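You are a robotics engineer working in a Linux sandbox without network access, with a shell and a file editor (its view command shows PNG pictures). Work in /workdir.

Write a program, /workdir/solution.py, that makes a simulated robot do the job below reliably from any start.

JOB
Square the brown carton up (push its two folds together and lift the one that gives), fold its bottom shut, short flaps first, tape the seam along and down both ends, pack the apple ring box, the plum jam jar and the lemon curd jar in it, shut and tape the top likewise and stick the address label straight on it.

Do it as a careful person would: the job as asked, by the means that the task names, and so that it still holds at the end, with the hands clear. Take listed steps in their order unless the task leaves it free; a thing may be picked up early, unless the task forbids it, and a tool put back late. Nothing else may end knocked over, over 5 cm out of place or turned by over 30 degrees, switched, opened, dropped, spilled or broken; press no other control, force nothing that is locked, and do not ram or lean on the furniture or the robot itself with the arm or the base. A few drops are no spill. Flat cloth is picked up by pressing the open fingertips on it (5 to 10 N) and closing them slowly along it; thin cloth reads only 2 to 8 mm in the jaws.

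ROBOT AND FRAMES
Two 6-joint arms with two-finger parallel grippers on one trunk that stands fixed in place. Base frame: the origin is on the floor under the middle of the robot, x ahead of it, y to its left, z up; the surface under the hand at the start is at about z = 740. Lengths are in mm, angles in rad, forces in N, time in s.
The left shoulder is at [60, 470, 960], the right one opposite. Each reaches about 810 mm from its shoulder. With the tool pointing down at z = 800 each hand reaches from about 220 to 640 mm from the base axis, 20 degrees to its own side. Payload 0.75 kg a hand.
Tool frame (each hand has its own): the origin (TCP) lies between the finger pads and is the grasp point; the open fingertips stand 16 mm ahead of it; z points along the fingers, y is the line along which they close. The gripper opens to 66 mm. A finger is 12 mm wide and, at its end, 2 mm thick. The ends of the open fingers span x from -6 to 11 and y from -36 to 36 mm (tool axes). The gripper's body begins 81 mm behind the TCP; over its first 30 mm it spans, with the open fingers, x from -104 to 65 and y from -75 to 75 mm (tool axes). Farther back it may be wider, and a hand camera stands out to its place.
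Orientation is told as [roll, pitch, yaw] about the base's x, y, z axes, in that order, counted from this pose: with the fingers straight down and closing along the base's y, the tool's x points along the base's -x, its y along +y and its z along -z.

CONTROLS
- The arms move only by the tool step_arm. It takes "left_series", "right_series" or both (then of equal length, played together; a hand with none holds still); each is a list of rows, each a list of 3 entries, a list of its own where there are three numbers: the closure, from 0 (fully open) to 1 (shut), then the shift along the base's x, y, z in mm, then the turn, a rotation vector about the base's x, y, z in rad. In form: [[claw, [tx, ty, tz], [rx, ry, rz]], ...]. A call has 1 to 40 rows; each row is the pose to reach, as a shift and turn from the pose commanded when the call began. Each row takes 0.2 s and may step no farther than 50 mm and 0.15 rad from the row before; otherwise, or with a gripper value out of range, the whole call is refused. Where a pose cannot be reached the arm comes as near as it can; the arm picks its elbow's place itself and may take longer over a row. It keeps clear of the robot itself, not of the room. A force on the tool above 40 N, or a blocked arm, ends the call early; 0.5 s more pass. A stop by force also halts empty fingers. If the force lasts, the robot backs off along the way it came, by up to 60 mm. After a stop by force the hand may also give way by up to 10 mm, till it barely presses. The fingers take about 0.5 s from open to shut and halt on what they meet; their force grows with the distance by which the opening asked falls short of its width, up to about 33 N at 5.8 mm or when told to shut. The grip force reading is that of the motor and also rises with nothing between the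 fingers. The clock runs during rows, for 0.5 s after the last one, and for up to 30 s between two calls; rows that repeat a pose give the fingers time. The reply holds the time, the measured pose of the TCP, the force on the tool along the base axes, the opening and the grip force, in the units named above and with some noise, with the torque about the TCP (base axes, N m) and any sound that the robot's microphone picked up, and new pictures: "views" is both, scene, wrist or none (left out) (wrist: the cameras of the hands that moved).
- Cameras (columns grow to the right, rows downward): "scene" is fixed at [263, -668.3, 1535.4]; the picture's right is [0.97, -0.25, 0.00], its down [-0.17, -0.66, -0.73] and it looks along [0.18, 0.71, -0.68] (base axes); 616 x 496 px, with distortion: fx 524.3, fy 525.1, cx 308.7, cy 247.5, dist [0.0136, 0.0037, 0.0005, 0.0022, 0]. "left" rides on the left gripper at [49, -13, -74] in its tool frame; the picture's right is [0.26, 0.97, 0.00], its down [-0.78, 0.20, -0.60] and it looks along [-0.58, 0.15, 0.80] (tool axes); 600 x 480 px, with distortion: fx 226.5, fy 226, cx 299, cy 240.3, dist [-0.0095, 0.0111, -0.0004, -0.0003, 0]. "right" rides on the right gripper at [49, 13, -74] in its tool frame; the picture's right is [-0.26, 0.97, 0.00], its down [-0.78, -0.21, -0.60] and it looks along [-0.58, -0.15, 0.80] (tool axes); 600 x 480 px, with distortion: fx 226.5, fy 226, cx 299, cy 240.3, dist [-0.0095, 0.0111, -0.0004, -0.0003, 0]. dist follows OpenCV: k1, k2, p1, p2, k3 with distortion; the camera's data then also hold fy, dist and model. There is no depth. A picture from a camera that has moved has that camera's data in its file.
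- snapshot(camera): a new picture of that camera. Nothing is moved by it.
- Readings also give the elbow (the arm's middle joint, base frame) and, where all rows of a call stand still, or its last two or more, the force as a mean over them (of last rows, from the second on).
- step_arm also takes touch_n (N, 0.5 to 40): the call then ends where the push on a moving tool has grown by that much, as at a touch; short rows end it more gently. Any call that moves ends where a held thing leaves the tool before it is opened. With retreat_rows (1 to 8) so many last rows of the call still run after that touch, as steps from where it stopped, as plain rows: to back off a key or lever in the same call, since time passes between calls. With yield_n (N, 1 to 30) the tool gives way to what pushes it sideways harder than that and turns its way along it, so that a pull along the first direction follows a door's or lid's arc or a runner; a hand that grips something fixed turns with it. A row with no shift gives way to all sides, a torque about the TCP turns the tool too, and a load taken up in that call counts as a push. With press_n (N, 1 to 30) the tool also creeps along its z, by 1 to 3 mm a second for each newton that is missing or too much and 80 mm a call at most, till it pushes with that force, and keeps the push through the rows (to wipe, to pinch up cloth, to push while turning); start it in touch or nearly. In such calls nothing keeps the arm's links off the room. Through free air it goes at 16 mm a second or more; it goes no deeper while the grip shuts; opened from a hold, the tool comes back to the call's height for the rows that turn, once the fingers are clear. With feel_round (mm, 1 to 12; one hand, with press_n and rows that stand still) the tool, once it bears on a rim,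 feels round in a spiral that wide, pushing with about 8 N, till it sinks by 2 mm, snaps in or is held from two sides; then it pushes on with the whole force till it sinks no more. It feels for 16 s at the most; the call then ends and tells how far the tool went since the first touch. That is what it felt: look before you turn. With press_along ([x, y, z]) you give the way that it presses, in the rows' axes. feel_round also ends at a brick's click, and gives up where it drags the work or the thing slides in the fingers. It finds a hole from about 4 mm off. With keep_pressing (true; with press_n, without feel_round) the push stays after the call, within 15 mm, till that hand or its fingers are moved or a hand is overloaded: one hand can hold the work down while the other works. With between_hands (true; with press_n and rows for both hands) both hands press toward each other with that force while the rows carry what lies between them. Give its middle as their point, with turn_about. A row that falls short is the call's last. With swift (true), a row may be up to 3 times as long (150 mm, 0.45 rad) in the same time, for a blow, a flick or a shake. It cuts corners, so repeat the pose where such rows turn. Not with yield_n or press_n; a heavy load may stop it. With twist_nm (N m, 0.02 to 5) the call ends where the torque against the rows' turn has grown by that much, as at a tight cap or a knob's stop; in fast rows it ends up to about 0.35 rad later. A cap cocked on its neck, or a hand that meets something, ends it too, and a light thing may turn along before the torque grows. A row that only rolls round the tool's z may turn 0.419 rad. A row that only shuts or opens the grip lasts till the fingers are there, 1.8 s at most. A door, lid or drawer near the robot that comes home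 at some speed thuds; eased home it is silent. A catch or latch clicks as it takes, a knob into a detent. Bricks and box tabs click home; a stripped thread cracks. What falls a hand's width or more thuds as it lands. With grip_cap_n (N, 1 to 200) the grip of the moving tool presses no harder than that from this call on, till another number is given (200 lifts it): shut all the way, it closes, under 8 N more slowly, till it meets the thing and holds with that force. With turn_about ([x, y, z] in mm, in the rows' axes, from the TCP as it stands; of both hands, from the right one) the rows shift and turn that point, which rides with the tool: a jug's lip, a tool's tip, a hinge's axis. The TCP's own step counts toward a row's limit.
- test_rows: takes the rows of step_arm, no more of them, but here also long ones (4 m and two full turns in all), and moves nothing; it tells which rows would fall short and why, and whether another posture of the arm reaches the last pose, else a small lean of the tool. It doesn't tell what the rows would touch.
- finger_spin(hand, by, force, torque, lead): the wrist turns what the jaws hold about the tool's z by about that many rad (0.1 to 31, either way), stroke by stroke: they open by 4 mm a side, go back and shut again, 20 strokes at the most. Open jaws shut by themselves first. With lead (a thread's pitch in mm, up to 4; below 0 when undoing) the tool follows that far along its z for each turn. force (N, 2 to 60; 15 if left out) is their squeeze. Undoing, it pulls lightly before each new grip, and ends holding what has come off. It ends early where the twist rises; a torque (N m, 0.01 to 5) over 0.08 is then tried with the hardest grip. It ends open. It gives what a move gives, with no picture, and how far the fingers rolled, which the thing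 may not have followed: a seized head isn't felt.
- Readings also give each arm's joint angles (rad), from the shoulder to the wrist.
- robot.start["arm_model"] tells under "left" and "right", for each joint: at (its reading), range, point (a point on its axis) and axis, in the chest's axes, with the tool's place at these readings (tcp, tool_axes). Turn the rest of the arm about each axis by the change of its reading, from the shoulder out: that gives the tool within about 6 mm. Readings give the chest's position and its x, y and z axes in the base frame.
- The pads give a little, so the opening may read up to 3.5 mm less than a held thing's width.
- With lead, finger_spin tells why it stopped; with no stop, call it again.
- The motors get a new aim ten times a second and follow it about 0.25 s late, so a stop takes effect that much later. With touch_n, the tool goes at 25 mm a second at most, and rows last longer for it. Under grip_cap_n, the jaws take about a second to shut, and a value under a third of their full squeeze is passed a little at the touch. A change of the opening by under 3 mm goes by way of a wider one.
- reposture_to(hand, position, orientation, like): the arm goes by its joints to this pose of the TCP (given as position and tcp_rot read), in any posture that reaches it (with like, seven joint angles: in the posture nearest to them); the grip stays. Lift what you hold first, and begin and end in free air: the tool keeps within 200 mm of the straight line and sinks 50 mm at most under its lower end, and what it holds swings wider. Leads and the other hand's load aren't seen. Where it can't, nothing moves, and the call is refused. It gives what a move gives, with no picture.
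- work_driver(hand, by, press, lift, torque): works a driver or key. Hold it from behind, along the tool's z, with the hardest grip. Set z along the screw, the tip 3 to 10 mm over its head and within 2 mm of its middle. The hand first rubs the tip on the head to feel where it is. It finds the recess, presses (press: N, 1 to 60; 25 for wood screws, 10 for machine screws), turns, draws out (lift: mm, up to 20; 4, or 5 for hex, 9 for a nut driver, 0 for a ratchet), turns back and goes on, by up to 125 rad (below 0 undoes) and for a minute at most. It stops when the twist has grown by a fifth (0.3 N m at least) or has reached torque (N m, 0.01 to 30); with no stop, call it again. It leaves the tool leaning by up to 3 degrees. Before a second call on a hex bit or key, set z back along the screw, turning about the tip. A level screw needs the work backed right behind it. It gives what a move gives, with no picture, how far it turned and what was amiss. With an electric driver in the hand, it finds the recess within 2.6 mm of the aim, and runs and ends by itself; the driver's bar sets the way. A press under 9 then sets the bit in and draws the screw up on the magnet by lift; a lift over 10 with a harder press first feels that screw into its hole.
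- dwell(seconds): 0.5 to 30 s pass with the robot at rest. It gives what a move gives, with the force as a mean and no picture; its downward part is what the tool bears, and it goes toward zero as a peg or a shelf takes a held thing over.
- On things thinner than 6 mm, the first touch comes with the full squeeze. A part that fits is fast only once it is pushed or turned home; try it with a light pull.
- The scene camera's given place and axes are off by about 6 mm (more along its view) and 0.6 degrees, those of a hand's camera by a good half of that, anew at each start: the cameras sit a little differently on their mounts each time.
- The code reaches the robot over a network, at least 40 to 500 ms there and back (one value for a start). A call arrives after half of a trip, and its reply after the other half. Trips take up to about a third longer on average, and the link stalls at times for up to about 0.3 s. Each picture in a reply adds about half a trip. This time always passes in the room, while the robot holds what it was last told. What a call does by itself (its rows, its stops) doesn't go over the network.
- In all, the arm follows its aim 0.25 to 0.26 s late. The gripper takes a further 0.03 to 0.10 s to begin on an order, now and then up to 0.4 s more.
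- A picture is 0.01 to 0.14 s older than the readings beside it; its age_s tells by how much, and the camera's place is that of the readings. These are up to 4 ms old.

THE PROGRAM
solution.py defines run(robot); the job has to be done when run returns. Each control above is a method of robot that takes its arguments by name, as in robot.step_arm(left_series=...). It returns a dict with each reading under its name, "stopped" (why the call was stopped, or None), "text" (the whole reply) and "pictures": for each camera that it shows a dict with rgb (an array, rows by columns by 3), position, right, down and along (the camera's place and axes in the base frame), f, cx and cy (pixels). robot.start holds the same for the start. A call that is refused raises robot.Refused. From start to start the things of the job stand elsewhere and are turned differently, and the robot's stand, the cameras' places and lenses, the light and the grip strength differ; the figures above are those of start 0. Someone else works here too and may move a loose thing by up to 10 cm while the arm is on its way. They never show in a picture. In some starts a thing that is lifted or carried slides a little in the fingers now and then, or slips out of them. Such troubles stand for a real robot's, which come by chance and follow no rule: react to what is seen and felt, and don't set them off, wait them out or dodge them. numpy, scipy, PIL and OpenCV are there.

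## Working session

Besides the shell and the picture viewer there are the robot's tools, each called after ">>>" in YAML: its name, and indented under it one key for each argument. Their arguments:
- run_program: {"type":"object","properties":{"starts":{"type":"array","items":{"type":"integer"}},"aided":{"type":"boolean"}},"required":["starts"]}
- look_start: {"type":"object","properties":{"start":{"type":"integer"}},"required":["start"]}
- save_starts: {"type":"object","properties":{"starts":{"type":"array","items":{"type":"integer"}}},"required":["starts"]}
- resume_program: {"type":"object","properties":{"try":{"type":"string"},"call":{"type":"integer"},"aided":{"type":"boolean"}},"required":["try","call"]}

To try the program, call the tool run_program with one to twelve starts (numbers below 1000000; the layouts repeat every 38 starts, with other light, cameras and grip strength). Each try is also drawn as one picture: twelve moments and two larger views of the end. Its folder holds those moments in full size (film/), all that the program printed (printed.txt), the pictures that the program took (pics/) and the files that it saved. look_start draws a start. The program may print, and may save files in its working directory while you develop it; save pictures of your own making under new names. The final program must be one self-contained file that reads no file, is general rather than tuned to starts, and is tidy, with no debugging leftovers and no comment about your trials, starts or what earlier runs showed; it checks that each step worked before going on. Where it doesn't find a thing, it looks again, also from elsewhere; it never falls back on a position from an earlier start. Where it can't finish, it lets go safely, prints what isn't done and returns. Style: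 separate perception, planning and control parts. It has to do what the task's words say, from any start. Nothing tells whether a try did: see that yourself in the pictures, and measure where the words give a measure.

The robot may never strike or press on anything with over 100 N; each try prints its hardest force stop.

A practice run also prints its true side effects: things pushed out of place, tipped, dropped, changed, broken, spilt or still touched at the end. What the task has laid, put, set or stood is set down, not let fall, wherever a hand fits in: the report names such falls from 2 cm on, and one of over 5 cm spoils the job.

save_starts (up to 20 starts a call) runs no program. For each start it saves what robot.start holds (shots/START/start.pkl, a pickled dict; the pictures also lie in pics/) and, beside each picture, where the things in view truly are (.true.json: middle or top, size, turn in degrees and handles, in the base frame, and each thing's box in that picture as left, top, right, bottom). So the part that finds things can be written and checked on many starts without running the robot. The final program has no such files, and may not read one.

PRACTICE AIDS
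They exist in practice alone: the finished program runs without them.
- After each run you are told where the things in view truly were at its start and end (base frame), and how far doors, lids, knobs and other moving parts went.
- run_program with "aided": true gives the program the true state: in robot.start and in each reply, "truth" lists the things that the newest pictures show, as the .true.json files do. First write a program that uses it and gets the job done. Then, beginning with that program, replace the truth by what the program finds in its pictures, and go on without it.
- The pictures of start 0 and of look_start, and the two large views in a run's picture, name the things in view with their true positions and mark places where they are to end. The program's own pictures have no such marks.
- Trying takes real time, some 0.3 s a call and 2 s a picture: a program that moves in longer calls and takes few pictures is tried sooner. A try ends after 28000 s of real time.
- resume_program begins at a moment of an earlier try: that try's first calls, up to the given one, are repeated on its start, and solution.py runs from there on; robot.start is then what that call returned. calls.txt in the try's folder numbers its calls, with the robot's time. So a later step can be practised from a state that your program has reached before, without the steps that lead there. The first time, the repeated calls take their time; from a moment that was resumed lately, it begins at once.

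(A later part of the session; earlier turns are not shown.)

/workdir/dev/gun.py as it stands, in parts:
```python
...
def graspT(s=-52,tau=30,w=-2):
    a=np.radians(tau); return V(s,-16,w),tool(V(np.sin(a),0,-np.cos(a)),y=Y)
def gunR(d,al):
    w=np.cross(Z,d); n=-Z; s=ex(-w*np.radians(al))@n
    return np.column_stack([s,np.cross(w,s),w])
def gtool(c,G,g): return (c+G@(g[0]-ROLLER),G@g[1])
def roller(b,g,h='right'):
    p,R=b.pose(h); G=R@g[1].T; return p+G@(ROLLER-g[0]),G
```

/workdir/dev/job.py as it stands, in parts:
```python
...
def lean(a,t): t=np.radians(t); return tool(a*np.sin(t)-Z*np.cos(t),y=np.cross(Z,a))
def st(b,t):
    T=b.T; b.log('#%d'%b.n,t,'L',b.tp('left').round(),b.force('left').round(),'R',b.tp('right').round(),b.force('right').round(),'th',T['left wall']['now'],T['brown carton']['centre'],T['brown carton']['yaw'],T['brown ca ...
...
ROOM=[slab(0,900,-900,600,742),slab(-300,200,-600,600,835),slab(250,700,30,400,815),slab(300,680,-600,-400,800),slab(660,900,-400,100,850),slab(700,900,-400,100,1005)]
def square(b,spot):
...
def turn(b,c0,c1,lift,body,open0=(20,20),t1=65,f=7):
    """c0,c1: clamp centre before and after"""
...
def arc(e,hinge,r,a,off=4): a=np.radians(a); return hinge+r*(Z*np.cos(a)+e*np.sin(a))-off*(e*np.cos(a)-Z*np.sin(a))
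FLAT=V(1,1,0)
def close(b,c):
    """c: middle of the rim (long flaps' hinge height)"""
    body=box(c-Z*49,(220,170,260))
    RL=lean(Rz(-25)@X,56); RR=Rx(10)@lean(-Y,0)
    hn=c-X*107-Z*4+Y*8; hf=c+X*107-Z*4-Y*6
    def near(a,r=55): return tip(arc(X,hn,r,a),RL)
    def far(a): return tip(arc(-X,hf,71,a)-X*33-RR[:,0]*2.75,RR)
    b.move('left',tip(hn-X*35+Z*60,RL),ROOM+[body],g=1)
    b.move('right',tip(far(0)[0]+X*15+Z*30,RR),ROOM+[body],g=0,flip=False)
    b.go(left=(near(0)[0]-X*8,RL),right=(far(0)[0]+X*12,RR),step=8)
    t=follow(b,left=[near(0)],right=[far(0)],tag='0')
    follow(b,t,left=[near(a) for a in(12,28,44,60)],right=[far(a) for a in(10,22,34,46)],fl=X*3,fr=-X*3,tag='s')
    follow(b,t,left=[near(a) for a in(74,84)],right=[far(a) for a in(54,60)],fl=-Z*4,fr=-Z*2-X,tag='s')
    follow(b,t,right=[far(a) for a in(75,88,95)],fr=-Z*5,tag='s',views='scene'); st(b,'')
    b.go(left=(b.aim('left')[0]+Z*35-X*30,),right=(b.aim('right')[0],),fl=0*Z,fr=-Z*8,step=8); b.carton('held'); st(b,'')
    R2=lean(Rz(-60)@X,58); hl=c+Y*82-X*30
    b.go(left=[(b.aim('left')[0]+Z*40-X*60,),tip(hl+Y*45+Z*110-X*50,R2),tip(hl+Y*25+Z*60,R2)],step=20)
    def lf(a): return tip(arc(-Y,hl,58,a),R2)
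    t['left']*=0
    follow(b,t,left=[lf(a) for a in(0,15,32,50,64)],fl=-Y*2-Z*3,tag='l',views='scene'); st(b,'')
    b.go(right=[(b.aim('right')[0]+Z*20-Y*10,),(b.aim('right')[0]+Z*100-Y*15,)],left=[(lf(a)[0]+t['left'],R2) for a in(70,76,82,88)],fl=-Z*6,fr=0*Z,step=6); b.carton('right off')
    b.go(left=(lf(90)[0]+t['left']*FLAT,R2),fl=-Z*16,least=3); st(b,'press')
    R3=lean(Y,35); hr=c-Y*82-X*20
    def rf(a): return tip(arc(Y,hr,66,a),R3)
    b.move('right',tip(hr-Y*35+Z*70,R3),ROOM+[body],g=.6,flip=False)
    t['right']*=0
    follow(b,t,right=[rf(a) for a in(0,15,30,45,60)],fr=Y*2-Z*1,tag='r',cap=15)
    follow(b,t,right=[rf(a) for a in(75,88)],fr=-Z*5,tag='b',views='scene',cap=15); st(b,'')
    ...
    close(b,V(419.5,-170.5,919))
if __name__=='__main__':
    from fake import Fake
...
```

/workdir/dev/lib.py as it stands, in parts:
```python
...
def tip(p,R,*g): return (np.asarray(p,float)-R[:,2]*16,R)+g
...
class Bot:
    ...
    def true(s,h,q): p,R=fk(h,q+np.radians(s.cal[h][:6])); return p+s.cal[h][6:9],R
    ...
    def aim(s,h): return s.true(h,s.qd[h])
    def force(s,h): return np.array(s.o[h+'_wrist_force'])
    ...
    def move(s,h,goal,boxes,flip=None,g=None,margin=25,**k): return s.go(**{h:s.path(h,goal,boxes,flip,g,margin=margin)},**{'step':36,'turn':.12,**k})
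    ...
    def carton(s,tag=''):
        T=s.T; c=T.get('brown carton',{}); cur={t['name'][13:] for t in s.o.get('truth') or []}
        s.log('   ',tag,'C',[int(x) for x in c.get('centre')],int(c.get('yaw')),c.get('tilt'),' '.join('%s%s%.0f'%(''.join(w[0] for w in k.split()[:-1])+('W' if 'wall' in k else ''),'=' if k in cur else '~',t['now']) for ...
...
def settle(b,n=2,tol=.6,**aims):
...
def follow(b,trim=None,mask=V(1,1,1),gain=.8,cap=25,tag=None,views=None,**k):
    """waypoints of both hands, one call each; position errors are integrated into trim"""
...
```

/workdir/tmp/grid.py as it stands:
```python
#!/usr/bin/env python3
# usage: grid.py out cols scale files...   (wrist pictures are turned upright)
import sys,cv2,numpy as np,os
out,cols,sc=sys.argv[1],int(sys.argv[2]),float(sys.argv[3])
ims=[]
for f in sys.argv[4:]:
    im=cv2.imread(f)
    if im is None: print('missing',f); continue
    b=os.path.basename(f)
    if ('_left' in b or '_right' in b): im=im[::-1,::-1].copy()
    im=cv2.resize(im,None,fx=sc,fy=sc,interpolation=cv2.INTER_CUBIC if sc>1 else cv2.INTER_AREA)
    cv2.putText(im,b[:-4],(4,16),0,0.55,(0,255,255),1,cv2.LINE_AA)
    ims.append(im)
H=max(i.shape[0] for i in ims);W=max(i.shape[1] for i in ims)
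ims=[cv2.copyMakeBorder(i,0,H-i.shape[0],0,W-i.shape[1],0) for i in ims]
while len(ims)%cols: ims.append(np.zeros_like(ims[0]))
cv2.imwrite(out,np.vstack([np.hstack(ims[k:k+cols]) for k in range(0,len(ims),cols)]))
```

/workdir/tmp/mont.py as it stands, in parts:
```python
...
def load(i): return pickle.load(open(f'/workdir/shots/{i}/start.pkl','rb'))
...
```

```bash
cd /workdir; R=$(tmp/L); cat $R/log.txt; ls $R $R/pics; python3 -c "
import json
for t in json.load(open('shots/0/pics/000_scene.true.json'))['things']: print(json.dumps(t))
"
```

```text
state from 034_start0/state.pkl 29 0.0
   route left 3 [ 84.  48.  45. -53.  62.  74.] clr [31.]
   route right 3 [ 29.  38.  36.   9. 101. 121.] clr [31.]
    0 l e[ 1  0 -3] t[ 1  0 -3] r e[-1  1  5] t[-1  0  4] C [418, -88, 871] -180 90 lW=92 rW=92
    s l e[-2  1 -3] t[-1  1 -5] r e[0 0 1] t[-1  1  5] C [432, -88, 873] 180 90 lb=11 lW=86 rb=10 rW=86
    s l e[ 5  3 -5] t[ 3  3 -9] r e[-1  3 -2] t[-2  3  3] C [432, -91, 874] 179 90 lb=20 lW=86 rb=20 rW=86
    s l e[ 1  2 -4] t[  5   4 -12] r e[-2  1 -1] t[-3  3  2] C [432, -90, 873] 178 90 ft=2 lb=32 lW=86 rb=40 rW=86
    s l e[-3 -1 -2] t[  3   4 -14] r e[ 2 -1 -2] t[-2  2  1] C [435, -88, 871] 176 90 bb=-3 ft=5 lb=45 lW=86 rb=60 rW=86
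    s l e[-1  0 -4] t[  2   3 -17] r e[ 0 -1 -2] t[-2  2  0] C [435, -89, 871] 176 90 bb=-4 ft=4 lb=53 lW=86 rb=73 rW=86
    s l e[  1   3 -13] t[  3   5 -25] r e[-2  2 -4] t[-4  3 -4] C [435, -92, 871] 176 90 bb=-4 bt=2 lb=55 lW=86 rb=73 rW=86
    s r e[-3  2 -7] t[-7  5 -9] C [435, -92, 871] 176 90 bb=-4 bt=2 lb=68 lW=87 rb=76 rW=87
    s r e[ 3 -1 13] t[-4  4  2] C [435, -91, 871] 175 90 lb=98 lW=88 rb=102 rW=88
    s r e[ 4 -1  5] t[-1  4  6] C [435, -91, 871] 175 90 lb=98 lW=88 rb=104 rW=88
#43  L [ 365. -163.  913.] [-1. -0.  6.] R [ 419. -179.  907.] [-4. -2.  1.] th 87.6 [435.0, -91.0, 871.0] 175.0 90
    held C [435, -90, 871] 176 90 ft=2 lb=98 lW=88 rb=98 rW=88
#44  L [ 338. -159.  934.] [ 1. -6. -2.] R [ 418. -178.  908.] [-5. -4.  2.] th 87.6 [435.0, -90.0, 871.0] 176.0 90
    l l e[4 1 3] t[4 1 2] C [435, -90, 871] 176 90 fb=5 ft=2 lb=98 lW=88 rb=98 rW=88
    l l e[-1 -1  2] t[3 0 4] C [441, -96, 871] 175 90 bt=3 fb=12 lb=98 lW=88 rb=98 rW=88
    l l e[-2 -1 -1] t[ 1 -1  3] C [443, -104, 871] 175 90 bt=6 fb=19 lb=97 lW=88 rb=98 rW=88
    l l e[-1  1 -8] t[ 1  0 -3] C [442, -109, 871] 175 90 bt=8 fb=32 lb=97 lW=88 rb=98 rW=88
    l l e[ -2   3 -15] t[  0   3 -15] C [443, -114, 871] 176 90 bt=8 fb=41 ft=-3 lb=95 lW=88 rb=98 rW=88
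#50  L [ 391. -142.  963.] [-4. 10. 10.] R [ 425. -185.  908.] [-0. -5.  2.] th 87.6 [443.0, -114.0, 871.0] 176.0 90
    right off C [444, -112, 871] 178 90 bt=3 fb=90 lb=90 lW=88 rb=90 rW=88
#52 press L [ 389. -144.  928.] [ 1. -1. 10.] R [ 418. -190. 1011.] [ 1.  0. -3.] th 87.6 [444.0, -110.0, 871.0] 178.0 90
   route right 3 [ 10.   1. 108.  37.  70. -93.] clr [31.]
    r r e[0 0 4] t[0 0 4] C [444, -95, 870] 178 89 bb=4 fb=90 ft=9 lb=90 lW=88 rb=90 rW=88
    r r e[0 2 1] t[0 1 4] C [445, -85, 868] 178 87 bb=5 fb=90 ft=14 lb=90 lW=88 rb=90 rW=88
    r r e[-2  3 -1] t[-2  3  3] C [445, -77, 866] 179 86 bb=10 fb=90 ft=16 lb=90 lW=88 rb=90 rW=88
    r r e[ 0 -1 -2] t[-2  2  2] C [444, -53, 870] 179 90 bb=13 fb=90 ft=8 lb=90 lW=88 rb=90 rW=88
    r r e[-2  0 -5] t[-4  2 -2] C [444, -51, 870] 179 90 bb=25 bt=-2 fb=90 ft=9 lb=90 lW=88 rb=91 rW=88
    b r e[-2 -1 -3] t[-6  1 -4] C [444, -51, 870] 179 90 bb=50 bt=-2 fb=90 ft=9 lb=90 lW=88 rb=91 rW=88
    b r e[ -3  -3 -10] t[ -8  -2 -12] C [444, -51, 870] 179 90 bb=70 bt=-2 fb=90 ft=9 lb=90 lW=88 rb=91 rW=88
#60  L [ 390. -142.  923.] [-1.  3.  7.] R [ 402. -184.  935.] [ 2. -3. 26.] th 87.6 [444.0, -51.0, 870.0] 179.0 90
/workdir/runs/035_start0:
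calls.txt
film
film.png
hist.pkl
log.txt
pics
printed.txt
solution.py
state.pkl

/workdir/runs/035_start0/pics:
043_scene.json
043_scene.png
062_scene.json
062_scene.png
070_scene.json
070_scene.png
082_scene.json
082_scene.png
{"name": "brown carton", "centre": [465.0, -14.0, 744.0], "size": [210.0, 96.0, 4.0], "yaw": -89.0, "tilt": 0, "foot_top_z": [742.0, 745.0]}
{"name": "apple ring box", "centre": [408.0, 199.0, 771.0], "size": [115.0, 50.0, 62.0], "yaw": 111.0, "tilt": 0, "foot_top_z": [740.0, 802.0], "box": [253, 194, 300, 251]}
{"name": "brown carton inside", "top": [422.0, -15.0, 825.0], "size": [198.0, 148.0], "yaw": -89.0}
{"name": "plum jam jar", "centre": [296.0, 109.0, 775.0], "size": [54.0, 54.0, 70.0], "yaw": 28.0, "tilt": 0, "foot_top_z": [740.0, 810.0], "box": [216, 236, 245, 277]}
{"name": "lemon curd jar", "centre": [309.0, 197.0, 775.0], "size": [54.0, 54.0, 70.0], "yaw": 20.0, "tilt": 0, "foot_top_z": [740.0, 810.0], "box": [218, 209, 244, 243]}
{"name": "address label", "centre": [569.0, 248.0, 815.0], "size": [76.0, 114.0, 0.0], "yaw": -124.0, "tilt": 0, "foot_top_z": [814.0, 816.0], "box": [310, 168, 368, 197]}
{"name": "brown carton left bottom flap", "centre": [379.0, 9.0, 750.0], "handles": [[347.0, -17.0, 751.0]], "moves": "turns", "axis": [0.02, -1.0, 0.03], "pivot": [420.0, 10.0, 750.0], "now": 0.0, "shut_open": [90.0, 0.0], "box": [254, 263, 312, 327]}
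{"name": "brown carton front bottom flap", "centre": [376.0, -16.0, 744.0], "handles": [[343.0, 18.0, 744.0]], "moves": "turns", "axis": [-0.02, 1.0, 0.0], "pivot": [416.0, -15.0, 744.0], "now": 0.0, "shut_open": [90.0, 0.0], "box": [252, 272, 310, 352]}
{"name": "brown carton back bottom flap", "centre": [379.0, -176.0, 753.0], "handles": [[347.0, -210.0, 753.0]], "moves": "turns", "axis": [0.02, -1.0, 0.0], "pivot": [419.0, -175.0, 753.0], "now": 0.0, "shut_open": [90.0, 0.0], "box": [269, 320, 345, 431]}
{"name": "brown carton left wall", "centre": [464.0, 11.0, 750.0], "moves": "turns", "axis": [-1.0, -0.02, 0.0], "pivot": [466.0, -69.0, 751.0], "now": 2.0, "shut_open": [90.0, 0.0], "box": [291, 254, 358, 318]}
{"name": "brown carton right bottom flap", "centre": [383.0, -201.0, 747.0], "handles": [[350.0, -176.0, 746.0]], "moves": "turns", "axis": [-0.02, 1.0, -0.03], "pivot": [424.0, -200.0, 747.0], "now": -0.0, "shut_open": [90.0, 0.0], "box": [298, 418, 345, 431]}
{"name": "brown carton back wall", "centre": [467.0, -174.0, 753.0], "moves": "turns", "axis": [-1.0, -0.02, 0.0], "pivot": [469.0, -279.0, 751.0], "now": 178.0, "shut_open": [90.0, 0.0], "box": [310, 307, 403, 419]}
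{"name": "brown carton right wall", "centre": [468.0, -199.0, 747.0], "moves": "turns", "axis": [-1.0, -0.02, 0.0], "pivot": [466.0, -119.0, 745.0], "now": 2.0, "shut_open": [90.0, 0.0], "box": [347, 406, 401, 420]}
{"name": "brown carton left top flap", "centre": [549.0, 13.0, 750.0], "handles": [[581.0, 13.0, 750.0]], "moves": "turns", "axis": [-0.02, 1.0, -0.03], "pivot": [508.0, 12.0, 750.0], "now": 0.0, "shut_open": [90.0, 0.0], "box": [333, 248, 396, 307]}
{"name": "brown carton front top flap", "centre": [553.0, -12.0, 744.0], "handles": [[586.0, -12.0, 744.0]], "moves": "turns", "axis": [0.02, -1.0, 0.0], "pivot": [513.0, -13.0, 744.0], "now": 0.0, "shut_open": [90.0, 0.0], "box": [359, 248, 397, 309]}
{"name": "brown carton back top flap", "centre": [556.0, -172.0, 753.0], "handles": [[589.0, -172.0, 753.0]], "moves": "turns", "axis": [-0.02, 1.0, 0.0], "pivot": [516.0, -173.0, 753.0], "now": 0.0, "shut_open": [90.0, 0.0], "box": [360, 300, 448, 403]}
```

View /workdir/start0/pics/000_scene.png

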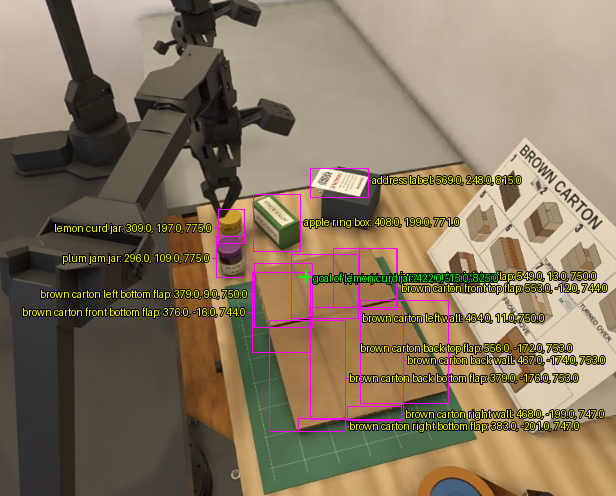

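```bash
cd /workdir; R=$(tmp/L); python3 tmp/grid.py tmp/a.png 2 1.0 $R/pics/*.png; ls data data/gun | head -60; cat $R/printed.txt | tail -20
```

```text
data:
cal0
cal1
gun

data/gun:
000_right.json
000_right.png
001_right.json
001_right.png
002_right.json
002_right.png
004_right.json
004_right.png
```

View /workdir/tmp/a.png

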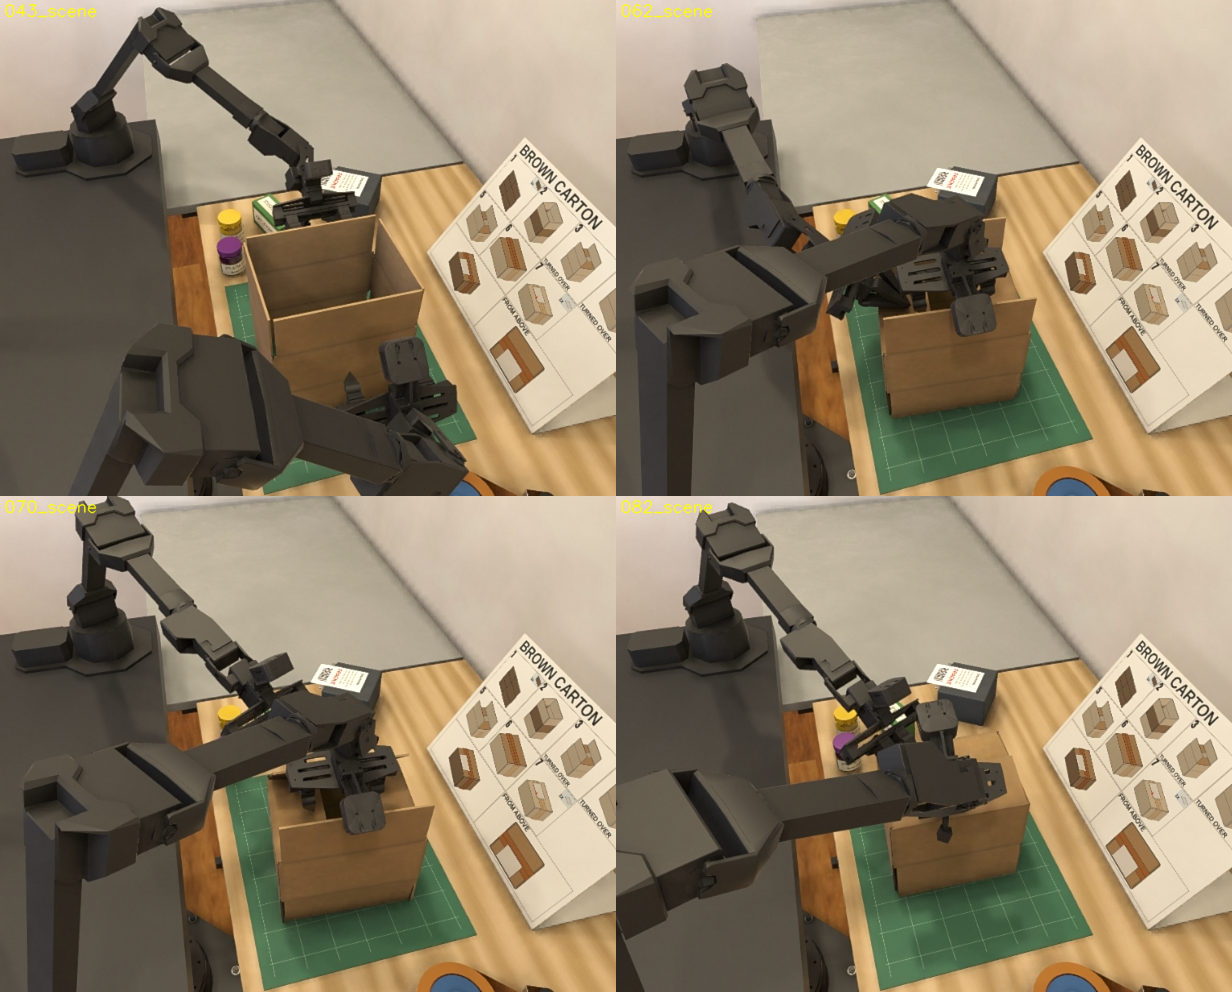

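```bash
cd /workdir; ls tmp/*.png pics | head -80; python3 tmp/grid.py tmp/a.png 2 1.0 data/gun/*.png
```

```text
tmp/a.png
tmp/b.png
tmp/m0.png
tmp/m1.png
tmp/m2.png
tmp/m3.png
tmp/r0.png
tmp/s0.png

pics:
```

View /workdir/tmp/a.png

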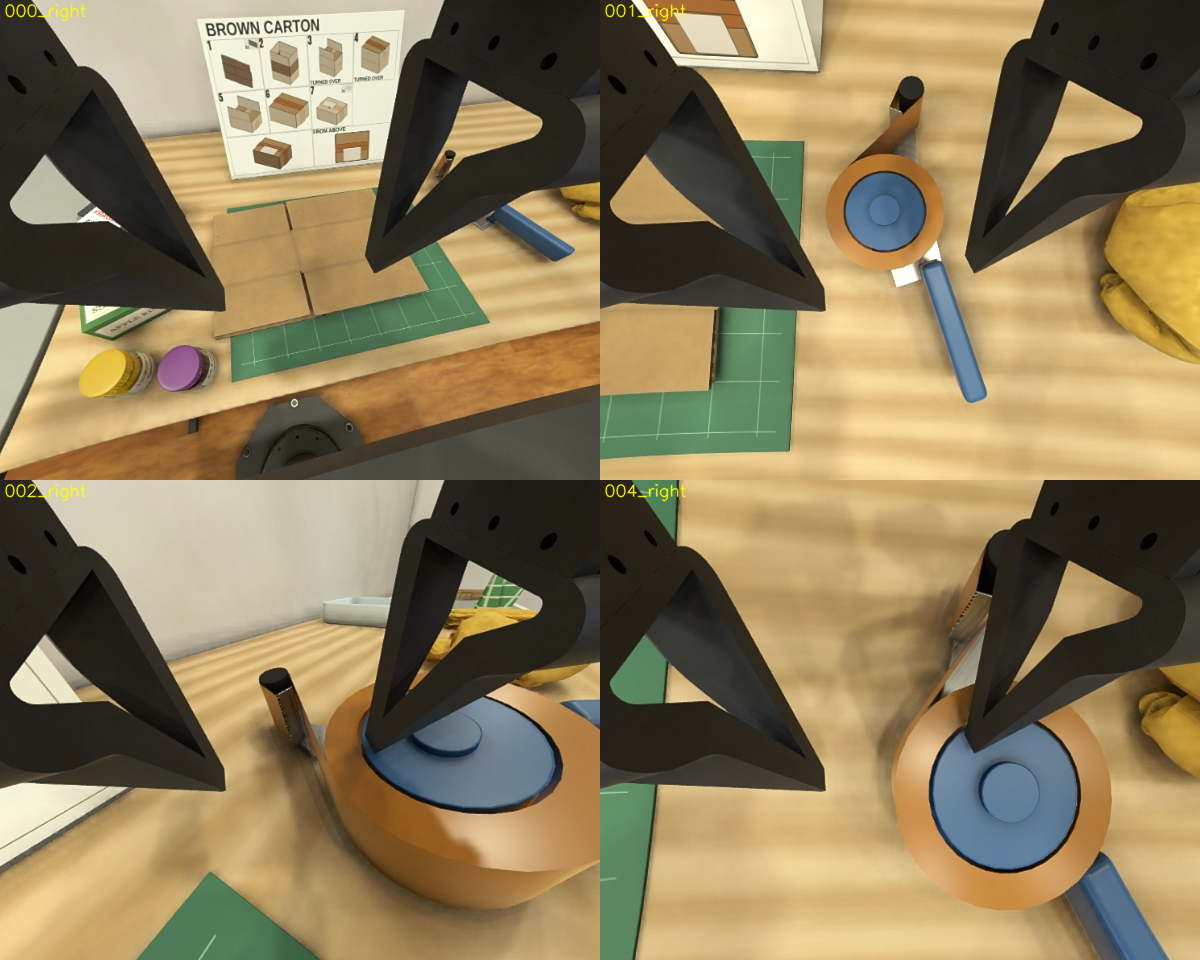

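```bash
cd /workdir; python3 - <<'E'
s=open('dev/job.py').read()
i=s.index("    R2=lean(Rz(-60)@X,58)"); j=s.index("if __name__")
new='''def longs(b,c):
    body=box(c-Z*49,(220,170,260)); t={h:np.zeros(3) for h in H}
    R2=lean(-Y,48)@Rz(90); up=R2[:,1]*np.sign(R2[2,1]); hl=c+Y*82+X*5
    def lf(a,r,s): return tip(arc(-Y,hl-Y*s,r,a)-up*34-R2[:,0]*2.75,R2,0)
    b.move('left',(lf(0,68,0)[0]+Y*30+Z*20,R2),ROOM+[body],g=0,flip=False,margin=15)
    follow(b,t,left=[lf(*k) for k in((0,68,0),(15,66,4),(32,64,10),(48,62,16),(62,58,20))],fl=-Y*2-Z*4,tag='l',views='scene'); st(b,'')
    b.go(right=[(b.aim('right')[0]+Z*20-Y*15,),(b.aim('right')[0]+Z*100-Y*25,)],left=[(lf(*k)[0]+t['left'],R2) for k in((68,55,21),(74,51,22),(80,47,23),(86,44,24))],fl=-Z*8,fr=0*Z,step=6); b.carton('right off')
    b.go(left=(lf(90,44,24)[0]+t['left']*FLAT,R2),fl=-Z*16,least=3); st(b,'press')
    R3=lean(Y,35); hr=c-Y*(82+24)+X*5
    def rf(a,s=0): return tip(arc(Y,hr+Y*s,66,a),R3)
    b.move('right',tip(hr-Y*35+Z*70,R3),ROOM+[body],g=.4,flip=False)
    follow(b,t,right=[rf(*k) for k in((0,0),(15,3),(30,5),(45,5),(60,5))],fr=Y*3-Z*2,tag='r',cap=15)
    follow(b,t,right=[rf(a,5) for a in(75,88)],fr=-Z*6,tag='b',views='scene',cap=15); st(b,'')
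def top(b):
    T=b.T['brown carton']; e=Rz(T['yaw'])@X; e=e*np.sign(e[0]); n=np.cross(Z,e)
    return V(*(np.array(T['centre'])-n*81.5)[:2],T['centre'][2]+48),e,n
def takeover(b):
    c,e,n=top(b); R=lean(-n,53); p=c-e*60-n*15+Z*4
    b.go(left=(b.aim('left')[0]+Z*75+Y*25,),fl=0*Z,step=12); b.carton('left off')
    b.go(left=tip(p+n*45+Z*85,R,.4)); b.carton('turned')
    t=follow(b,left=[tip(p+n*a+Z*z,R) for a,z in((25,60),(10,30),(0,8))],fl=-Z*3,tag='h')
    b.go(left=tip(p+t['left']*FLAT,R),fl=-Z*16,least=3); st(b,'press')
    b.go(right=(b.aim('right')[0]+Z*80-Y*40,),fr=0*Z,step=12,views='scene'); b.carton('right off')
def getgun(b):
    from gun import graspT
    h='right'; c,e,n=top(b); body=box(c-Z*89,(220,170,180))
    c=V(487,-477,769); G=Rz(19); g=graspT(); p,R=c+G@g[0],G@g[1]
    b.move(h,(p+Z*80,R),ROOM+[body],g=.2,flip=False)
    b.go(right=(p,R),step=10); b.go(right=(p,R,1),hold=4); st(b,'grip')
    b.load[h]=(.3,g[1].T@(V(30,-5,0)-g[0]))
    b.go(right=(p+Z*60,R),step=8); b.go(right=(p+Z*200,R),step=20)
    P=[(34,9,0,58),(139,-52,0,30),(100,-35,0,30),(-130,-16,0,22),(-90,-16,0,22)]
    b.mem['held']={h:np.array([[*(g[1].T@(V(*k[:3])-g[0])),k[3]] for k in P])}
def tape(b):
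    from gun import graspT,gunR,gtool,roller
    h='right'; g=graspT(); c,e,n=top(b); c=c+Z*4; body=box(c-Z*89,(220,170,180))
    def at(x,z,al): return gtool(c+e*x+Z*z,gunR(-e,al),g)
    def say(t):
        r,G=roller(b,g); r=r-c; b.carton('#%d %s rol %s F %s L %s'%(b.n,t,V(r@e,r@n,r[2]).round(),b.force(h).round(),b.force('left').round()))
    b.move(h,at(145,30,-8),ROOM+[body],flip=False); say('over')
    b.go(right=at(135,-50,-8),step=10); settle(b,right=at(135,-50,-8)); say('beside'); d=b.aim(h)[0]-at(135,-50,-8)[0]
    def go(x,z,al,f,**k): p,R=at(x,z,al); b.go(right=(p+d,R),fr=f,**{'step':5,**k}); say('%d,%d'%(x,z))
    go(120,-50,-8,0*e); go(120,-50,-8,-e*5,least=3,views='both'); go(120,-25,-8,-e*5); go(120,-5,-8,-e*5,views='both')
    go(115,9,-10,-e*3-Z*3); go(105,12,-12,-Z*6); go(60,12,-20,-Z*6,views='both'); go(20,12,-25,-Z*6,views='both')
def run(robot):
    b=Bot(robot); b.fake=not hasattr(robot,'reposture_to'); spot=V(410,-170,742)
    if b.n==0:
        square(b,spot)
        turn(b,spot+V(-20,0,145),spot+V(40,0,143),45,box(spot+V(0,35,105),(256,230,210)),open0=(50,20))
    if b.n<40: close(b,V(419.5,-170.5,919))
    if b.fake: b.T['brown carton']=dict(centre=[430,-110,871],yaw=180,tilt=90)
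    longs(b,V(428,-172,919)); takeover(b)
    if b.fake: getgun(b); tape(b)
'''
open('dev/job.py','w').write(s[:i]+new+s[j:])
E
python3 dev/job.py; grep -n "" runs/035_start0/calls.txt | sed -n 40,50p | cut -c1-120
```

```text
!! joint jump left [482.  73. 868.] [  1.   1.   1.  34.  -6. -39.]
!! joint jump left [486.  71. 869.] [  1.   1.   1. -27.  -5.  22.]
!! joint jump right [ 515. -494.  857.] [  0.   1.   1. -24.  -5.  21.]
!! joint jump right [ 718. -318. 1306.] [  1.   1.  -1.  73.   4. -68.]
!! joint jump right [ 723. -319. 1294.] [  1.   1.  -1.  76.  -3. -71.]
!! unreachable right [ 615.7 -223.8 1073.1] [ 0.4  0.6  0.7  3.1 -1.3 -1.2]
!! row too long right [ 596.9 -214.  1063.9]
!! unreachable right [ 596.9 -214.  1063.9] [ 0.5  0.6  0.7  3.1 -1.4 -1.2]
!! row too long right [ 577.2 -204.6 1056.3]
!! unreachable right [ 577.2 -204.6 1056.3] [ 0.5  0.6  0.7 -3.1 -1.5 -1.1]
!! row too long right [ 556.8 -196.  1050.3]
!! unreachable right [ 556.8 -196.  1050.3] [ 0.5  0.6  0.7 -3.1 -1.6 -1.1]
!! row too long right [ 535.8 -188.2 1045.9]
!! joint jump right [ 536. -188. 1046.] [   4.    2.   -2. -347.  -23.   13.]
!! unreachable right [ 434.2 -268.9 1050.8] [ 0.3  0.1  1.6 -2.8 -1.3 -3.1]
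!! row too long right [ 435.3 -273.4 1042.2]
!! joint jump right [ 435. -273. 1042.] [ -2.   1.   3.   2.   2. 343.]
   route left 3 [ 51.  34. 111. -17. -57. -81.] clr [-5.]
   route right 3 [ -3.  22. 144. -68. -85. -77.] clr [35.]
   q [  42.   46.   64. -105.  -41.   84.] [   4.   21.  109. -110.  -72.   56.]
   route left 3 [ 84.  48.  45. -53.  62.  74.] clr [31.]
   route right 3 [ 29.  38.  36.   9. 101. 121.] clr [31.]
   route left 3 [  43.   33.   66.   44.   53. -156.] clr [31.]
   route right 3 [  5.   6. 101.  37.  73. -96.] clr [55.]
#62  L [ 437. -126.  885.] [-0. -0.  0.] R [ 434. -209.  924.] [-0. -0.  0.] th 2.0 [465.0, -14.0, 744.0] -89.0 0
    left off C [465, -14, 744] -89 0 lW=2 rW=2

40:40 105.4 s step_arm
41:41 106.8 s step_arm
42:42 108.4 s step_arm
43:43 110.0 s step_arm
44:44 111.2 s step_arm
45:45 113.5 s step_arm
46:46 117.7 s step_arm
47:47 119.3 s step_arm
48:48 120.7 s step_arm
49:49 122.3 s step_arm
50:50 123.9 s step_armTraceback (most recent call last):
  File "/workdir/dev/job.py", line 123, in <module>
    try: run(Fake(s))
         ~~~^^^^^^^^^
  File "/workdir/dev/job.py", line 118, in run
    longs(b,V(428,-172,919)); takeover(b)
                              ~~~~~~~~^^^
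  File "/workdir/dev/job.py", line 86, in takeover
    b.go(left=tip(p+n*45+Z*85,R,.4)); b.carton('turned')
    ~~~~^^^^^^^^^^^^^^^^^^^^^^^^^^^^
  File "/workdir/dev/lib.py", line 74, in go
    Rw={h:s.rows(h,w,step,turn) for h,w in W.items()}
          ~~~~~~^^^^^^^^^^^^^^^
  File "/workdir/dev/lib.py", line 64, in rows
    if not ok(q1): raise RuntimeError('unreach %s %s %s'%(h,p+d*(i+1)/n,q1))
                   ^^^^^^^^^^^^^^^^^^^^^^^^^^^^^^^^^^^^^^^^^^^^^^^^^^^^^^^^^
RuntimeError: unreach left [434.2 -59.8 962. ] None
```

```bash
cd /workdir; python3 - <<'E'
s=open('dev/job.py').read()
s=s.replace("lean(-Y,48)@Rz(90)","lean(-Y,48)@Rz(-90)")
s=s.replace("    T=b.T['brown carton']; e=Rz","    if b.fake: return V(430,-192,919),X,Y\n    T=b.T['brown carton']; e=Rz")
s=s.replace("    if b.fake: b.T['brown carton']=dict(centre=[430,-110,871],yaw=180,tilt=90)\n","    if b.fake: print('-----')\n")
open('dev/job.py','w').write(s)
E
python3 dev/job.py 2>&1 | sed -n '/-----/,$p'
```

```text
-----
!! unreachable right [ 434.2 -268.9 1050.8] [ 0.3  0.1  1.6 -2.8 -1.3 -3.1]
!! row too long right [ 435.3 -273.4 1042.2]
!! joint jump right [ 435. -273. 1042.] [ -2.   1.   3.   2.   2. 343.]
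!! unreachable right [ 549.7 -396.1 1090.4] [-0.1  0.1  1.5 -2.5 -1.1 -3.1]
!! row too long right [ 556.1 -377.7 1109.6]
!! joint jump right [ 556. -378. 1110.] [   2.    4.  -10.    5.   -6. -348.]
   route left 3 [ 51.  34. 111. -17. -57. -81.] clr [-5.]
   route right 3 [ -3.  22. 144. -68. -85. -77.] clr [35.]
   q [  42.   46.   64. -105.  -41.   84.] [   4.   21.  109. -110.  -72.   56.]
   route left 3 [ 84.  48.  45. -53.  62.  74.] clr [31.]
   route right 3 [ 29.  38.  36.   9. 101. 121.] clr [31.]
   route left 3 [42. 34. 65. 43. 53. 24.] clr [31.]
   route right 3 [  5.   6. 101.  37.  73. -96.] clr [55.]
   route right 1 [-14.   9. 131.  48.  21. -75.] clr [30.]
   route right 3 [ 12.  40.  31.  57.  86. 105.] clr [15.]
    #85 60,12 rol [60.  2. 10.] F [-0. -0.  0.] L [-0. -0.  0.] C [465, -14, 744] -89 0 lW=2 rW=2
    #86 20,12 rol [20.  2.  8.] F [-0. -0.  0.] L [-0. -0.  0.] C [465, -14, 744] -89 0 lW=2 rW=2
```

```bash
cd /workdir; dev/mk.sh job; cat dev/mk.sh
```

```text
#!/bin/bash
# dev wrapper: solution.py imports the experiment
cp /workdir/dev/$1.py /tmp/_e.py
(echo "import sys; sys.path.insert(0,'/workdir/dev')"; cat /workdir/dev/$1.py) > /workdir/solution.py
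echo ${2:-0} > /workdir/tmp/counter
```

>>> resume_program:
  try: "035_start0"
  call: 44
  aided: true

```text
start 0: the program crashed; ended at 154 s after 17 calls; force stops 1, the hardest at 40 N; side effects: pc carton left bottom is still touched; picture: runs/036_start0/film.png
truly, at the start (base frame, mm): brown carton middle [465.0, -14.0, 744.0], turned -89.0 degrees; apple ring box middle [408.0, 199.0, 771.0], turned 111.0 degrees; brown carton inside top [422.0, -15.0, 825.0], turned -89.0 degrees; plum jam jar middle [296.0, 109.0, 775.0], turned 28.0 degrees; lemon curd jar middle [309.0, 197.0, 775.0], turned 20.0 degrees; address label middle [569.0, 248.0, 815.0], turned -124.0 degrees; brown carton left bottom flap middle [379.0, 9.0, 750.0], turned to 0.0 degrees (shut 90.0, open 0.0); brown carton front bottom flap middle [376.0, -16.0, 744.0], turned to 0.0 degrees (shut 90.0, open 0.0); brown carton back bottom flap middle [379.0, -176.0, 753.0], turned to 0.0 degrees (shut 90.0, open 0.0); brown carton left wall middle [464.0, 11.0, 750.0], turned to 2.0 degrees (shut 90.0, open 0.0); brown carton right bottom flap middle [383.0, -201.0, 747.0], turned to -0.0 degrees (shut 90.0, open 0.0); brown carton back wall middle [467.0, -174.0, 753.0], turned to 178.0 degrees (shut 90.0, open 0.0); brown carton right wall middle [468.0, -199.0, 747.0], turned to 2.0 degrees (shut 90.0, open 0.0); brown carton left top flap middle [549.0, 13.0, 750.0], turned to 0.0 degrees (shut 90.0, open 0.0); brown carton front top flap middle [553.0, -12.0, 744.0], turned to 0.0 degrees (shut 90.0, open 0.0); brown carton back top flap middle [556.0, -172.0, 753.0], turned to 0.0 degrees (shut 90.0, open 0.0)
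truly, at the end (base frame, mm): brown carton middle [500.0, -119.0, 871.0], turned 113.0 degrees; apple ring box middle [407.0, 200.0, 771.0], turned 110.0 degrees; brown carton inside top [424.0, -151.0, 913.0], turned 113.0 degrees; plum jam jar middle [296.0, 109.0, 775.0], turned 28.0 degrees; lemon curd jar middle [309.0, 197.0, 775.0], turned 20.0 degrees; address label middle [569.0, 248.0, 815.0], turned -124.0 degrees; brown carton left bottom flap middle [451.0, -209.0, 917.0], turned to 87.2 degrees (shut 90.0, open 0.0); brown carton right bottom flap middle [395.0, -87.0, 927.0], turned to 73.4 degrees (shut 90.0, open 0.0); brown carton front bottom flap middle [505.0, -117.0, 959.0], turned to -9.1 degrees (shut 90.0, open 0.0); brown carton left wall middle [465.0, -247.0, 871.0], turned to 87.6 degrees (shut 90.0, open 0.0); brown carton back bottom flap middle [334.0, -183.0, 958.0], turned to -19.2 degrees (shut 90.0, open 0.0); brown carton back wall middle [347.0, -178.0, 871.0], turned to 92.4 degrees (shut 90.0, open 0.0); brown carton right wall middle [381.0, -50.0, 871.0], turned to 87.6 degrees (shut 90.0, open 0.0); brown carton left top flap middle [465.0, -247.0, 786.0], turned to 0.1 degrees (shut 90.0, open 0.0); brown carton back top flap middle [348.0, -177.0, 782.0], turned to 1.9 degrees (shut 90.0, open 0.0); brown carton front top flap middle [499.0, -119.0, 782.0], turned to 0.8 degrees (shut 90.0, open 0.0)
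truly, parts that move: brown carton left bottom flap turns from 90 (shut) to 0 (open) degrees: 0 at the start, 0 to 103.6 on the way, 87.2 at the end; brown carton front bottom flap turns from 90 (shut) to 0 (open) degrees: 0 at the start, -14.2 to 0.4 on the way, -9.1 at the end; brown carton back bottom flap turns from 90 (shut) to 0 (open) degrees: 0 at the start, -31.7 to 0 on the way, -19.2 at the end; brown carton left wall turns from 90 (shut) to 0 (open) degrees: 2 at the start, 2 to 92.5 on the way, 87.6 at the end; brown carton right bottom flap turns from 90 (shut) to 0 (open) degrees: -0 at the start, -0 to 133.4 on the way, 73.4 at the end; brown carton back wall turns from 90 (shut) to 0 (open) degrees: 178 at the start, 87.5 to 178 on the way, 92.4 at the end; brown carton right wall turns from 90 (shut) to 0 (open) degrees: 2 at the start, 2 to 92.5 on the way, 87.6 at the end; brown carton left top flap turns from 90 (shut) to 0 (open) degrees: 0 at the start, 0 to 0.1 on the way, 0.1 at the end
Traceback (most recent call last):
  File "solution.py", line 120, in run
    longs(b,V(428,-172,919)); takeover(b)
                              ~~~~~~~~^^^
  File "solution.py", line 88, in takeover
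    b.go(left=tip(p+n*45+Z*85,R,.4)); b.carton('turned')
    ~~~~^^^^^^^^^^^^^^^^^^^^^^^^^^^^
  File "/workdir/dev/lib.py", line 74, in go
    Rw={h:s.rows(h,w,step,turn) for h,w in W.items()}
          ~~~~~~^^^^^^^^^^^^^^^
  File "/workdir/dev/lib.py", line 64, in rows
    if not ok(q1): raise RuntimeError('unreach %s %s %s'%(h,p+d*(i+1)/n,q1))
                   ^^^^^^^^^^^^^^^^^^^^^^^^^^^^^^^^^^^^^^^^^^^^^^^^^^^^^^^^^
RuntimeError: unreach left [ 426.7 -100.7  994.4] None
```

```bash
cd /workdir; R=$(tmp/L); cat $R/log.txt; python3 tmp/grid.py tmp/a.png 3 0.8 $(ls $R/pics/*.png | tail -3)
```

```text
state from 035_start0/state.pkl 43 2.7
   route left 3 [42. 34. 65. 43. 53. 24.] clr [31.]
   STOP #44 stopped in row 14 (left hand): the force on the tool passed its limit at 40 N (the readings are from after the stop); the commande
    l l e[17 14 -5] t[14 11 -4] C [495, -56, 871] 131 90 bb=-32 fb=-14 ft=4 lb=89 lW=89 rb=73 rW=89
    l l e[ 3  2 -5] t[16 13 -8] C [504, -68, 871] 127 90 bb=-32 fb=-14 ft=4 lb=89 lW=88 rb=73 rW=88
    l l e[-10  -6 -11] t[  8   8 -17] C [513, -86, 871] 123 90 bb=-30 fb=-11 ft=4 lb=80 lW=86 rb=76 rW=86
    l l e[-14  -9   4] t[ -3   1 -14] C [513, -115, 871] 112 90 bb=-20 fb=-9 ft=3 lb=68 lW=88 rb=98 rW=88
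    l l e[-19 -12  -6] t[-18  -8 -19] C [517, -121, 871] 113 90 bb=-19 fb=-9 ft=3 lb=68 lW=88 rb=101 rW~88
#49  L [ 455. -125.  931.] [-5. 13.  8.] R [ 407. -154.  917.] [-1. -5. -1.] th 88.0 [517.0, -121.0, 871.0] 113.0 90
    right off C [509, -128, 871] 113 90 bb=-19 bt=4 fb=-12 lb=62 lW=88 rb=113 rW~88
#51 press L [ 433. -138.  919.] [-1.  4. 12.] R [ 398. -169. 1022.] [ 0.  0. -2.] th 87.4 [505.0, -129.0, 872.0] 112.0 90
   route right 3 [  5.   6. 101.  37.  73. -96.] clr [55.]
    r r e[ 24 -38  -5] t[ 15 -15  -4] C [505, -129, 871] 112 90 bb=-19 bt=3 fb=-12 ft=-2 lb=62 lW=87 rb=115 rW~88
    r r e[  9 -22  -2] t[ 15 -15  -6] C [505, -129, 871] 112 90 bb=-19 bt=3 fb=-12 ft=-2 lb=62 lW=87 rb=115 rW~88
    r r e[  9 -23  -1] t[ 15 -15  -6] C [505, -129, 871] 112 90 bb=-19 bt=3 fb=-12 ft=-2 lb=62 lW=87 rb=115 rW~88
    r r e[  9 -23   0] t[ 15 -15  -7] C [505, -129, 871] 112 90 bb=-19 bt=3 fb=-12 ft=-2 lb=62 lW=87 rb=115 rW~88
    r r e[  9 -22   0] t[ 15 -15  -7] C [505, -129, 871] 112 90 bb=-19 bt=3 fb=-12 ft=-2 lb=64 lW=87 rb=115 rW~88
    b r e[  7 -15   4] t[ 15 -15  -4] C [505, -129, 871] 112 90 bb=-19 bt=3 fb=-12 ft=-2 lb=79 lW=87 rb=115 rW~88
    b r e[  6 -13  -2] t[ 15 -15  -6] C [505, -129, 871] 112 90 bb=-19 bt=3 fb=-12 lb=86 lW=87 rb=115 rW~88
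#59  L [ 433. -138.  919.] [ 2.  0. 11.] R [ 427. -194.  927.] [-0. -2.  6.] th 87.4 [505.0, -129.0, 871.0] 112.0 90
    left off C [500, -119, 871] 113 90 bb=-19 fb=-9 lb=87 lW=88 rb=73 rW~88
```

View /workdir/tmp/a.png

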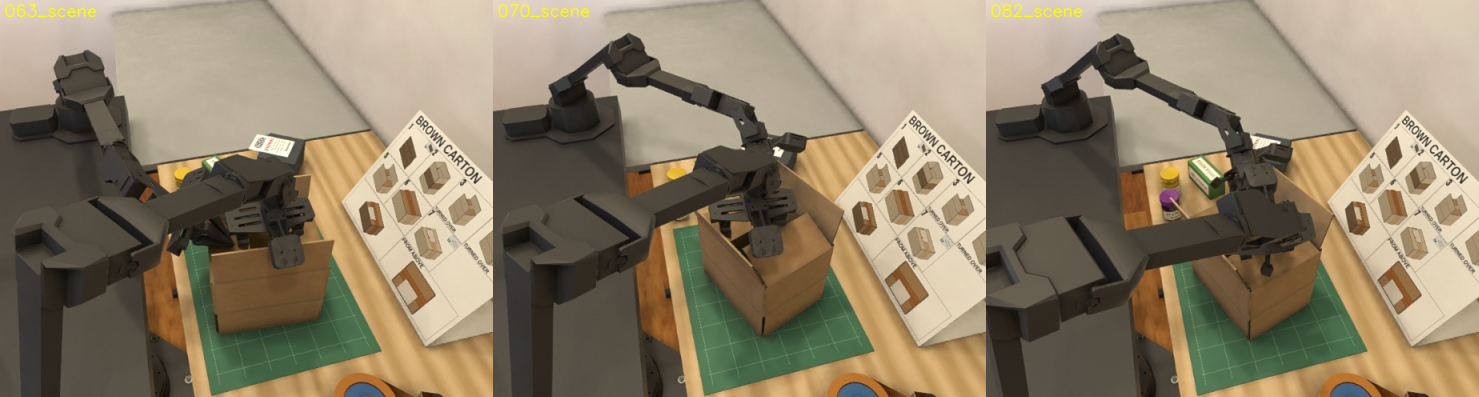

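```bash
cd /workdir; python3 - <<'E'
s=open('dev/job.py').read()
s=s.replace("    b.move('left',(lf(0,68,0)","    b.go(left=(b.aim('left')[0]+Z*40-X*70,))\n    b.move('left',(lf(0,68,0)")
open('dev/job.py','w').write(s)
E
python3 dev/job.py 2>&1 | sed -n '/-----/,$p' | tail -8; dev/mk.sh job
```

```text
   route right 3 [ 29.  38.  36.   9. 101. 121.] clr [31.]
   route left 3 [42. 34. 65. 43. 53. 24.] clr [31.]
   route right 3 [  5.   6. 101.  37.  73. -96.] clr [55.]
   route right 1 [-14.   9. 131.  48.  21. -75.] clr [30.]
   route right 3 [ 12.  40.  31.  57.  86. 105.] clr [15.]
    #86 60,12 rol [60.  2. 10.] F [-0. -0.  0.] L [-0. -0.  0.] C [465, -14, 744] -89 0 lW=2 rW=2
    #87 20,12 rol [20.  2.  8.] F [-0. -0.  0.] L [-0. -0.  0.] C [465, -14, 744] -89 0 lW=2 rW=2
```

>>> resume_program:
  try: "035_start0"
  call: 44
  aided: true

```text
start 0: the program crashed; ended at 159 s after 19 calls; force stops 0; side effects: pc carton back bottom is still touched; picture: runs/037_start0/film.png
truly, at the start (base frame, mm): brown carton middle [465.0, -14.0, 744.0], turned -89.0 degrees; apple ring box middle [408.0, 199.0, 771.0], turned 111.0 degrees; brown carton inside top [422.0, -15.0, 825.0], turned -89.0 degrees; plum jam jar middle [296.0, 109.0, 775.0], turned 28.0 degrees; lemon curd jar middle [309.0, 197.0, 775.0], turned 20.0 degrees; address label middle [569.0, 248.0, 815.0], turned -124.0 degrees; brown carton left bottom flap middle [379.0, 9.0, 750.0], turned to 0.0 degrees (shut 90.0, open 0.0); brown carton front bottom flap middle [376.0, -16.0, 744.0], turned to 0.0 degrees (shut 90.0, open 0.0); brown carton back bottom flap middle [379.0, -176.0, 753.0], turned to 0.0 degrees (shut 90.0, open 0.0); brown carton left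 wall middle [464.0, 11.0, 750.0], turned to 2.0 degrees (shut 90.0, open 0.0); brown carton right bottom flap middle [383.0, -201.0, 747.0], turned to -0.0 degrees (shut 90.0, open 0.0); brown carton back wall middle [467.0, -174.0, 753.0], turned to 178.0 degrees (shut 90.0, open 0.0); brown carton right wall middle [468.0, -199.0, 747.0], turned to 2.0 degrees (shut 90.0, open 0.0); brown carton left top flap middle [549.0, 13.0, 750.0], turned to 0.0 degrees (shut 90.0, open 0.0); brown carton front top flap middle [553.0, -12.0, 744.0], turned to 0.0 degrees (shut 90.0, open 0.0); brown carton back top flap middle [556.0, -172.0, 753.0], turned to 0.0 degrees (shut 90.0, open 0.0)
truly, at the end (base frame, mm): brown carton middle [445.0, -105.0, 871.0], turned 172.0 degrees; apple ring box middle [407.0, 200.0, 771.0], turned 110.0 degrees; brown carton inside top [434.0, -186.0, 913.0], turned 172.0 degrees; plum jam jar middle [296.0, 109.0, 775.0], turned 28.0 degrees; lemon curd jar middle [309.0, 197.0, 775.0], turned 20.0 degrees; address label middle [569.0, 248.0, 815.0], turned -124.0 degrees; brown carton back bottom flap middle [421.0, -225.0, 919.0], turned to 90.1 degrees (shut 90.0, open 0.0); brown carton left bottom flap middle [496.0, -193.0, 915.0], turned to 89.8 degrees (shut 90.0, open 0.0); brown carton front bottom flap middle [441.0, -136.0, 945.0], turned to 50.9 degrees (shut 90.0, open 0.0); brown carton right bottom flap middle [365.0, -177.0, 915.0], turned to 89.8 degrees (shut 90.0, open 0.0); brown carton back wall middle [416.0, -266.0, 871.0], turned to 92.4 degrees (shut 90.0, open 0.0); brown carton left wall middle [536.0, -200.0, 871.0], turned to 87.6 degrees (shut 90.0, open 0.0); brown carton right wall middle [325.0, -170.0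, 871.0], turned to 87.6 degrees (shut 90.0, open 0.0); brown carton back top flap middle [416.0, -266.0, 782.0], turned to -0.8 degrees (shut 90.0, open 0.0); brown carton left top flap middle [536.0, -200.0, 786.0], turned to 0.0 degrees (shut 90.0, open 0.0); brown carton right top flap middle [325.0, -170.0, 786.0], turned to 1.2 degrees (shut 90.0, open 0.0)
truly, parts that move: brown carton left bottom flap turns from 90 (shut) to 0 (open) degrees: 0 at the start, 0 to 97.7 on the way, 89.8 at the end; brown carton front bottom flap turns from 90 (shut) to 0 (open) degrees: 0 at the start, 0 to 87.8 on the way, 50.9 at the end; brown carton back bottom flap turns from 90 (shut) to 0 (open) degrees: 0 at the start, -1.4 to 90.1 on the way, 90.1 at the end; brown carton left wall turns from 90 (shut) to 0 (open) degrees: 2 at the start, 2 to 88.2 on the way, 87.6 at the end; brown carton right bottom flap turns from 90 (shut) to 0 (open) degrees: -0 at the start, -0 to 103.5 on the way, 89.8 at the end; brown carton back wall turns from 90 (shut) to 0 (open) degrees: 178 at the start, 91.9 to 178 on the way, 92.4 at the end; brown carton right wall turns from 90 (shut) to 0 (open) degrees: 2 at the start, 2 to 88.2 on the way, 87.6 at the end; brown carton left top flap turns from 90 (shut) to 0 (open) degrees: 0 at the start, 0 to 0 on the way, 0 at the end
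Traceback (most recent call last):
  File "solution.py", line 121, in run
    longs(b,V(428,-172,919)); takeover(b)
                              ~~~~~~~~^^^
  File "solution.py", line 90, in takeover
    t=follow(b,left=[tip(p+n*a+Z*z,R) for a,z in((25,60),(10,30),(0,8))],fl=-Z*3,tag='h')
  File "/workdir/dev/lib.py", line 158, in follow
    b.go(**{h:(P[h][i][0]+trim[h],*P[h][i][1:]) for h in P},views=views if i==n-1 else None,**{'step':8,**k})
    ~~~~^^^^^^^^^^^^^^^^^^^^^^^^^^^^^^^^^^^^^^^^^^^^^^^^^^^^^^^^^^^^^^^^^^^^^^^^^^^^^^^^^^^^^^^^^^^^^^^^^^^^^
  File "/workdir/dev/lib.py", line 74, in go
    Rw={h:s.rows(h,w,step,turn) for h,w in W.items()}
          ~~~~~~^^^^^^^^^^^^^^^
  File "/workdir/dev/lib.py", line 64, in rows
    if not ok(q1): raise RuntimeError('unreach %s %s %s'%(h,p+d*(i+1)/n,q1))
                   ^^^^^^^^^^^^^^^^^^^^^^^^^^^^^^^^^^^^^^^^^^^^^^^^^^^^^^^^^
RuntimeError: unreach left [ 382.4 -147.8 1007.6] None
```

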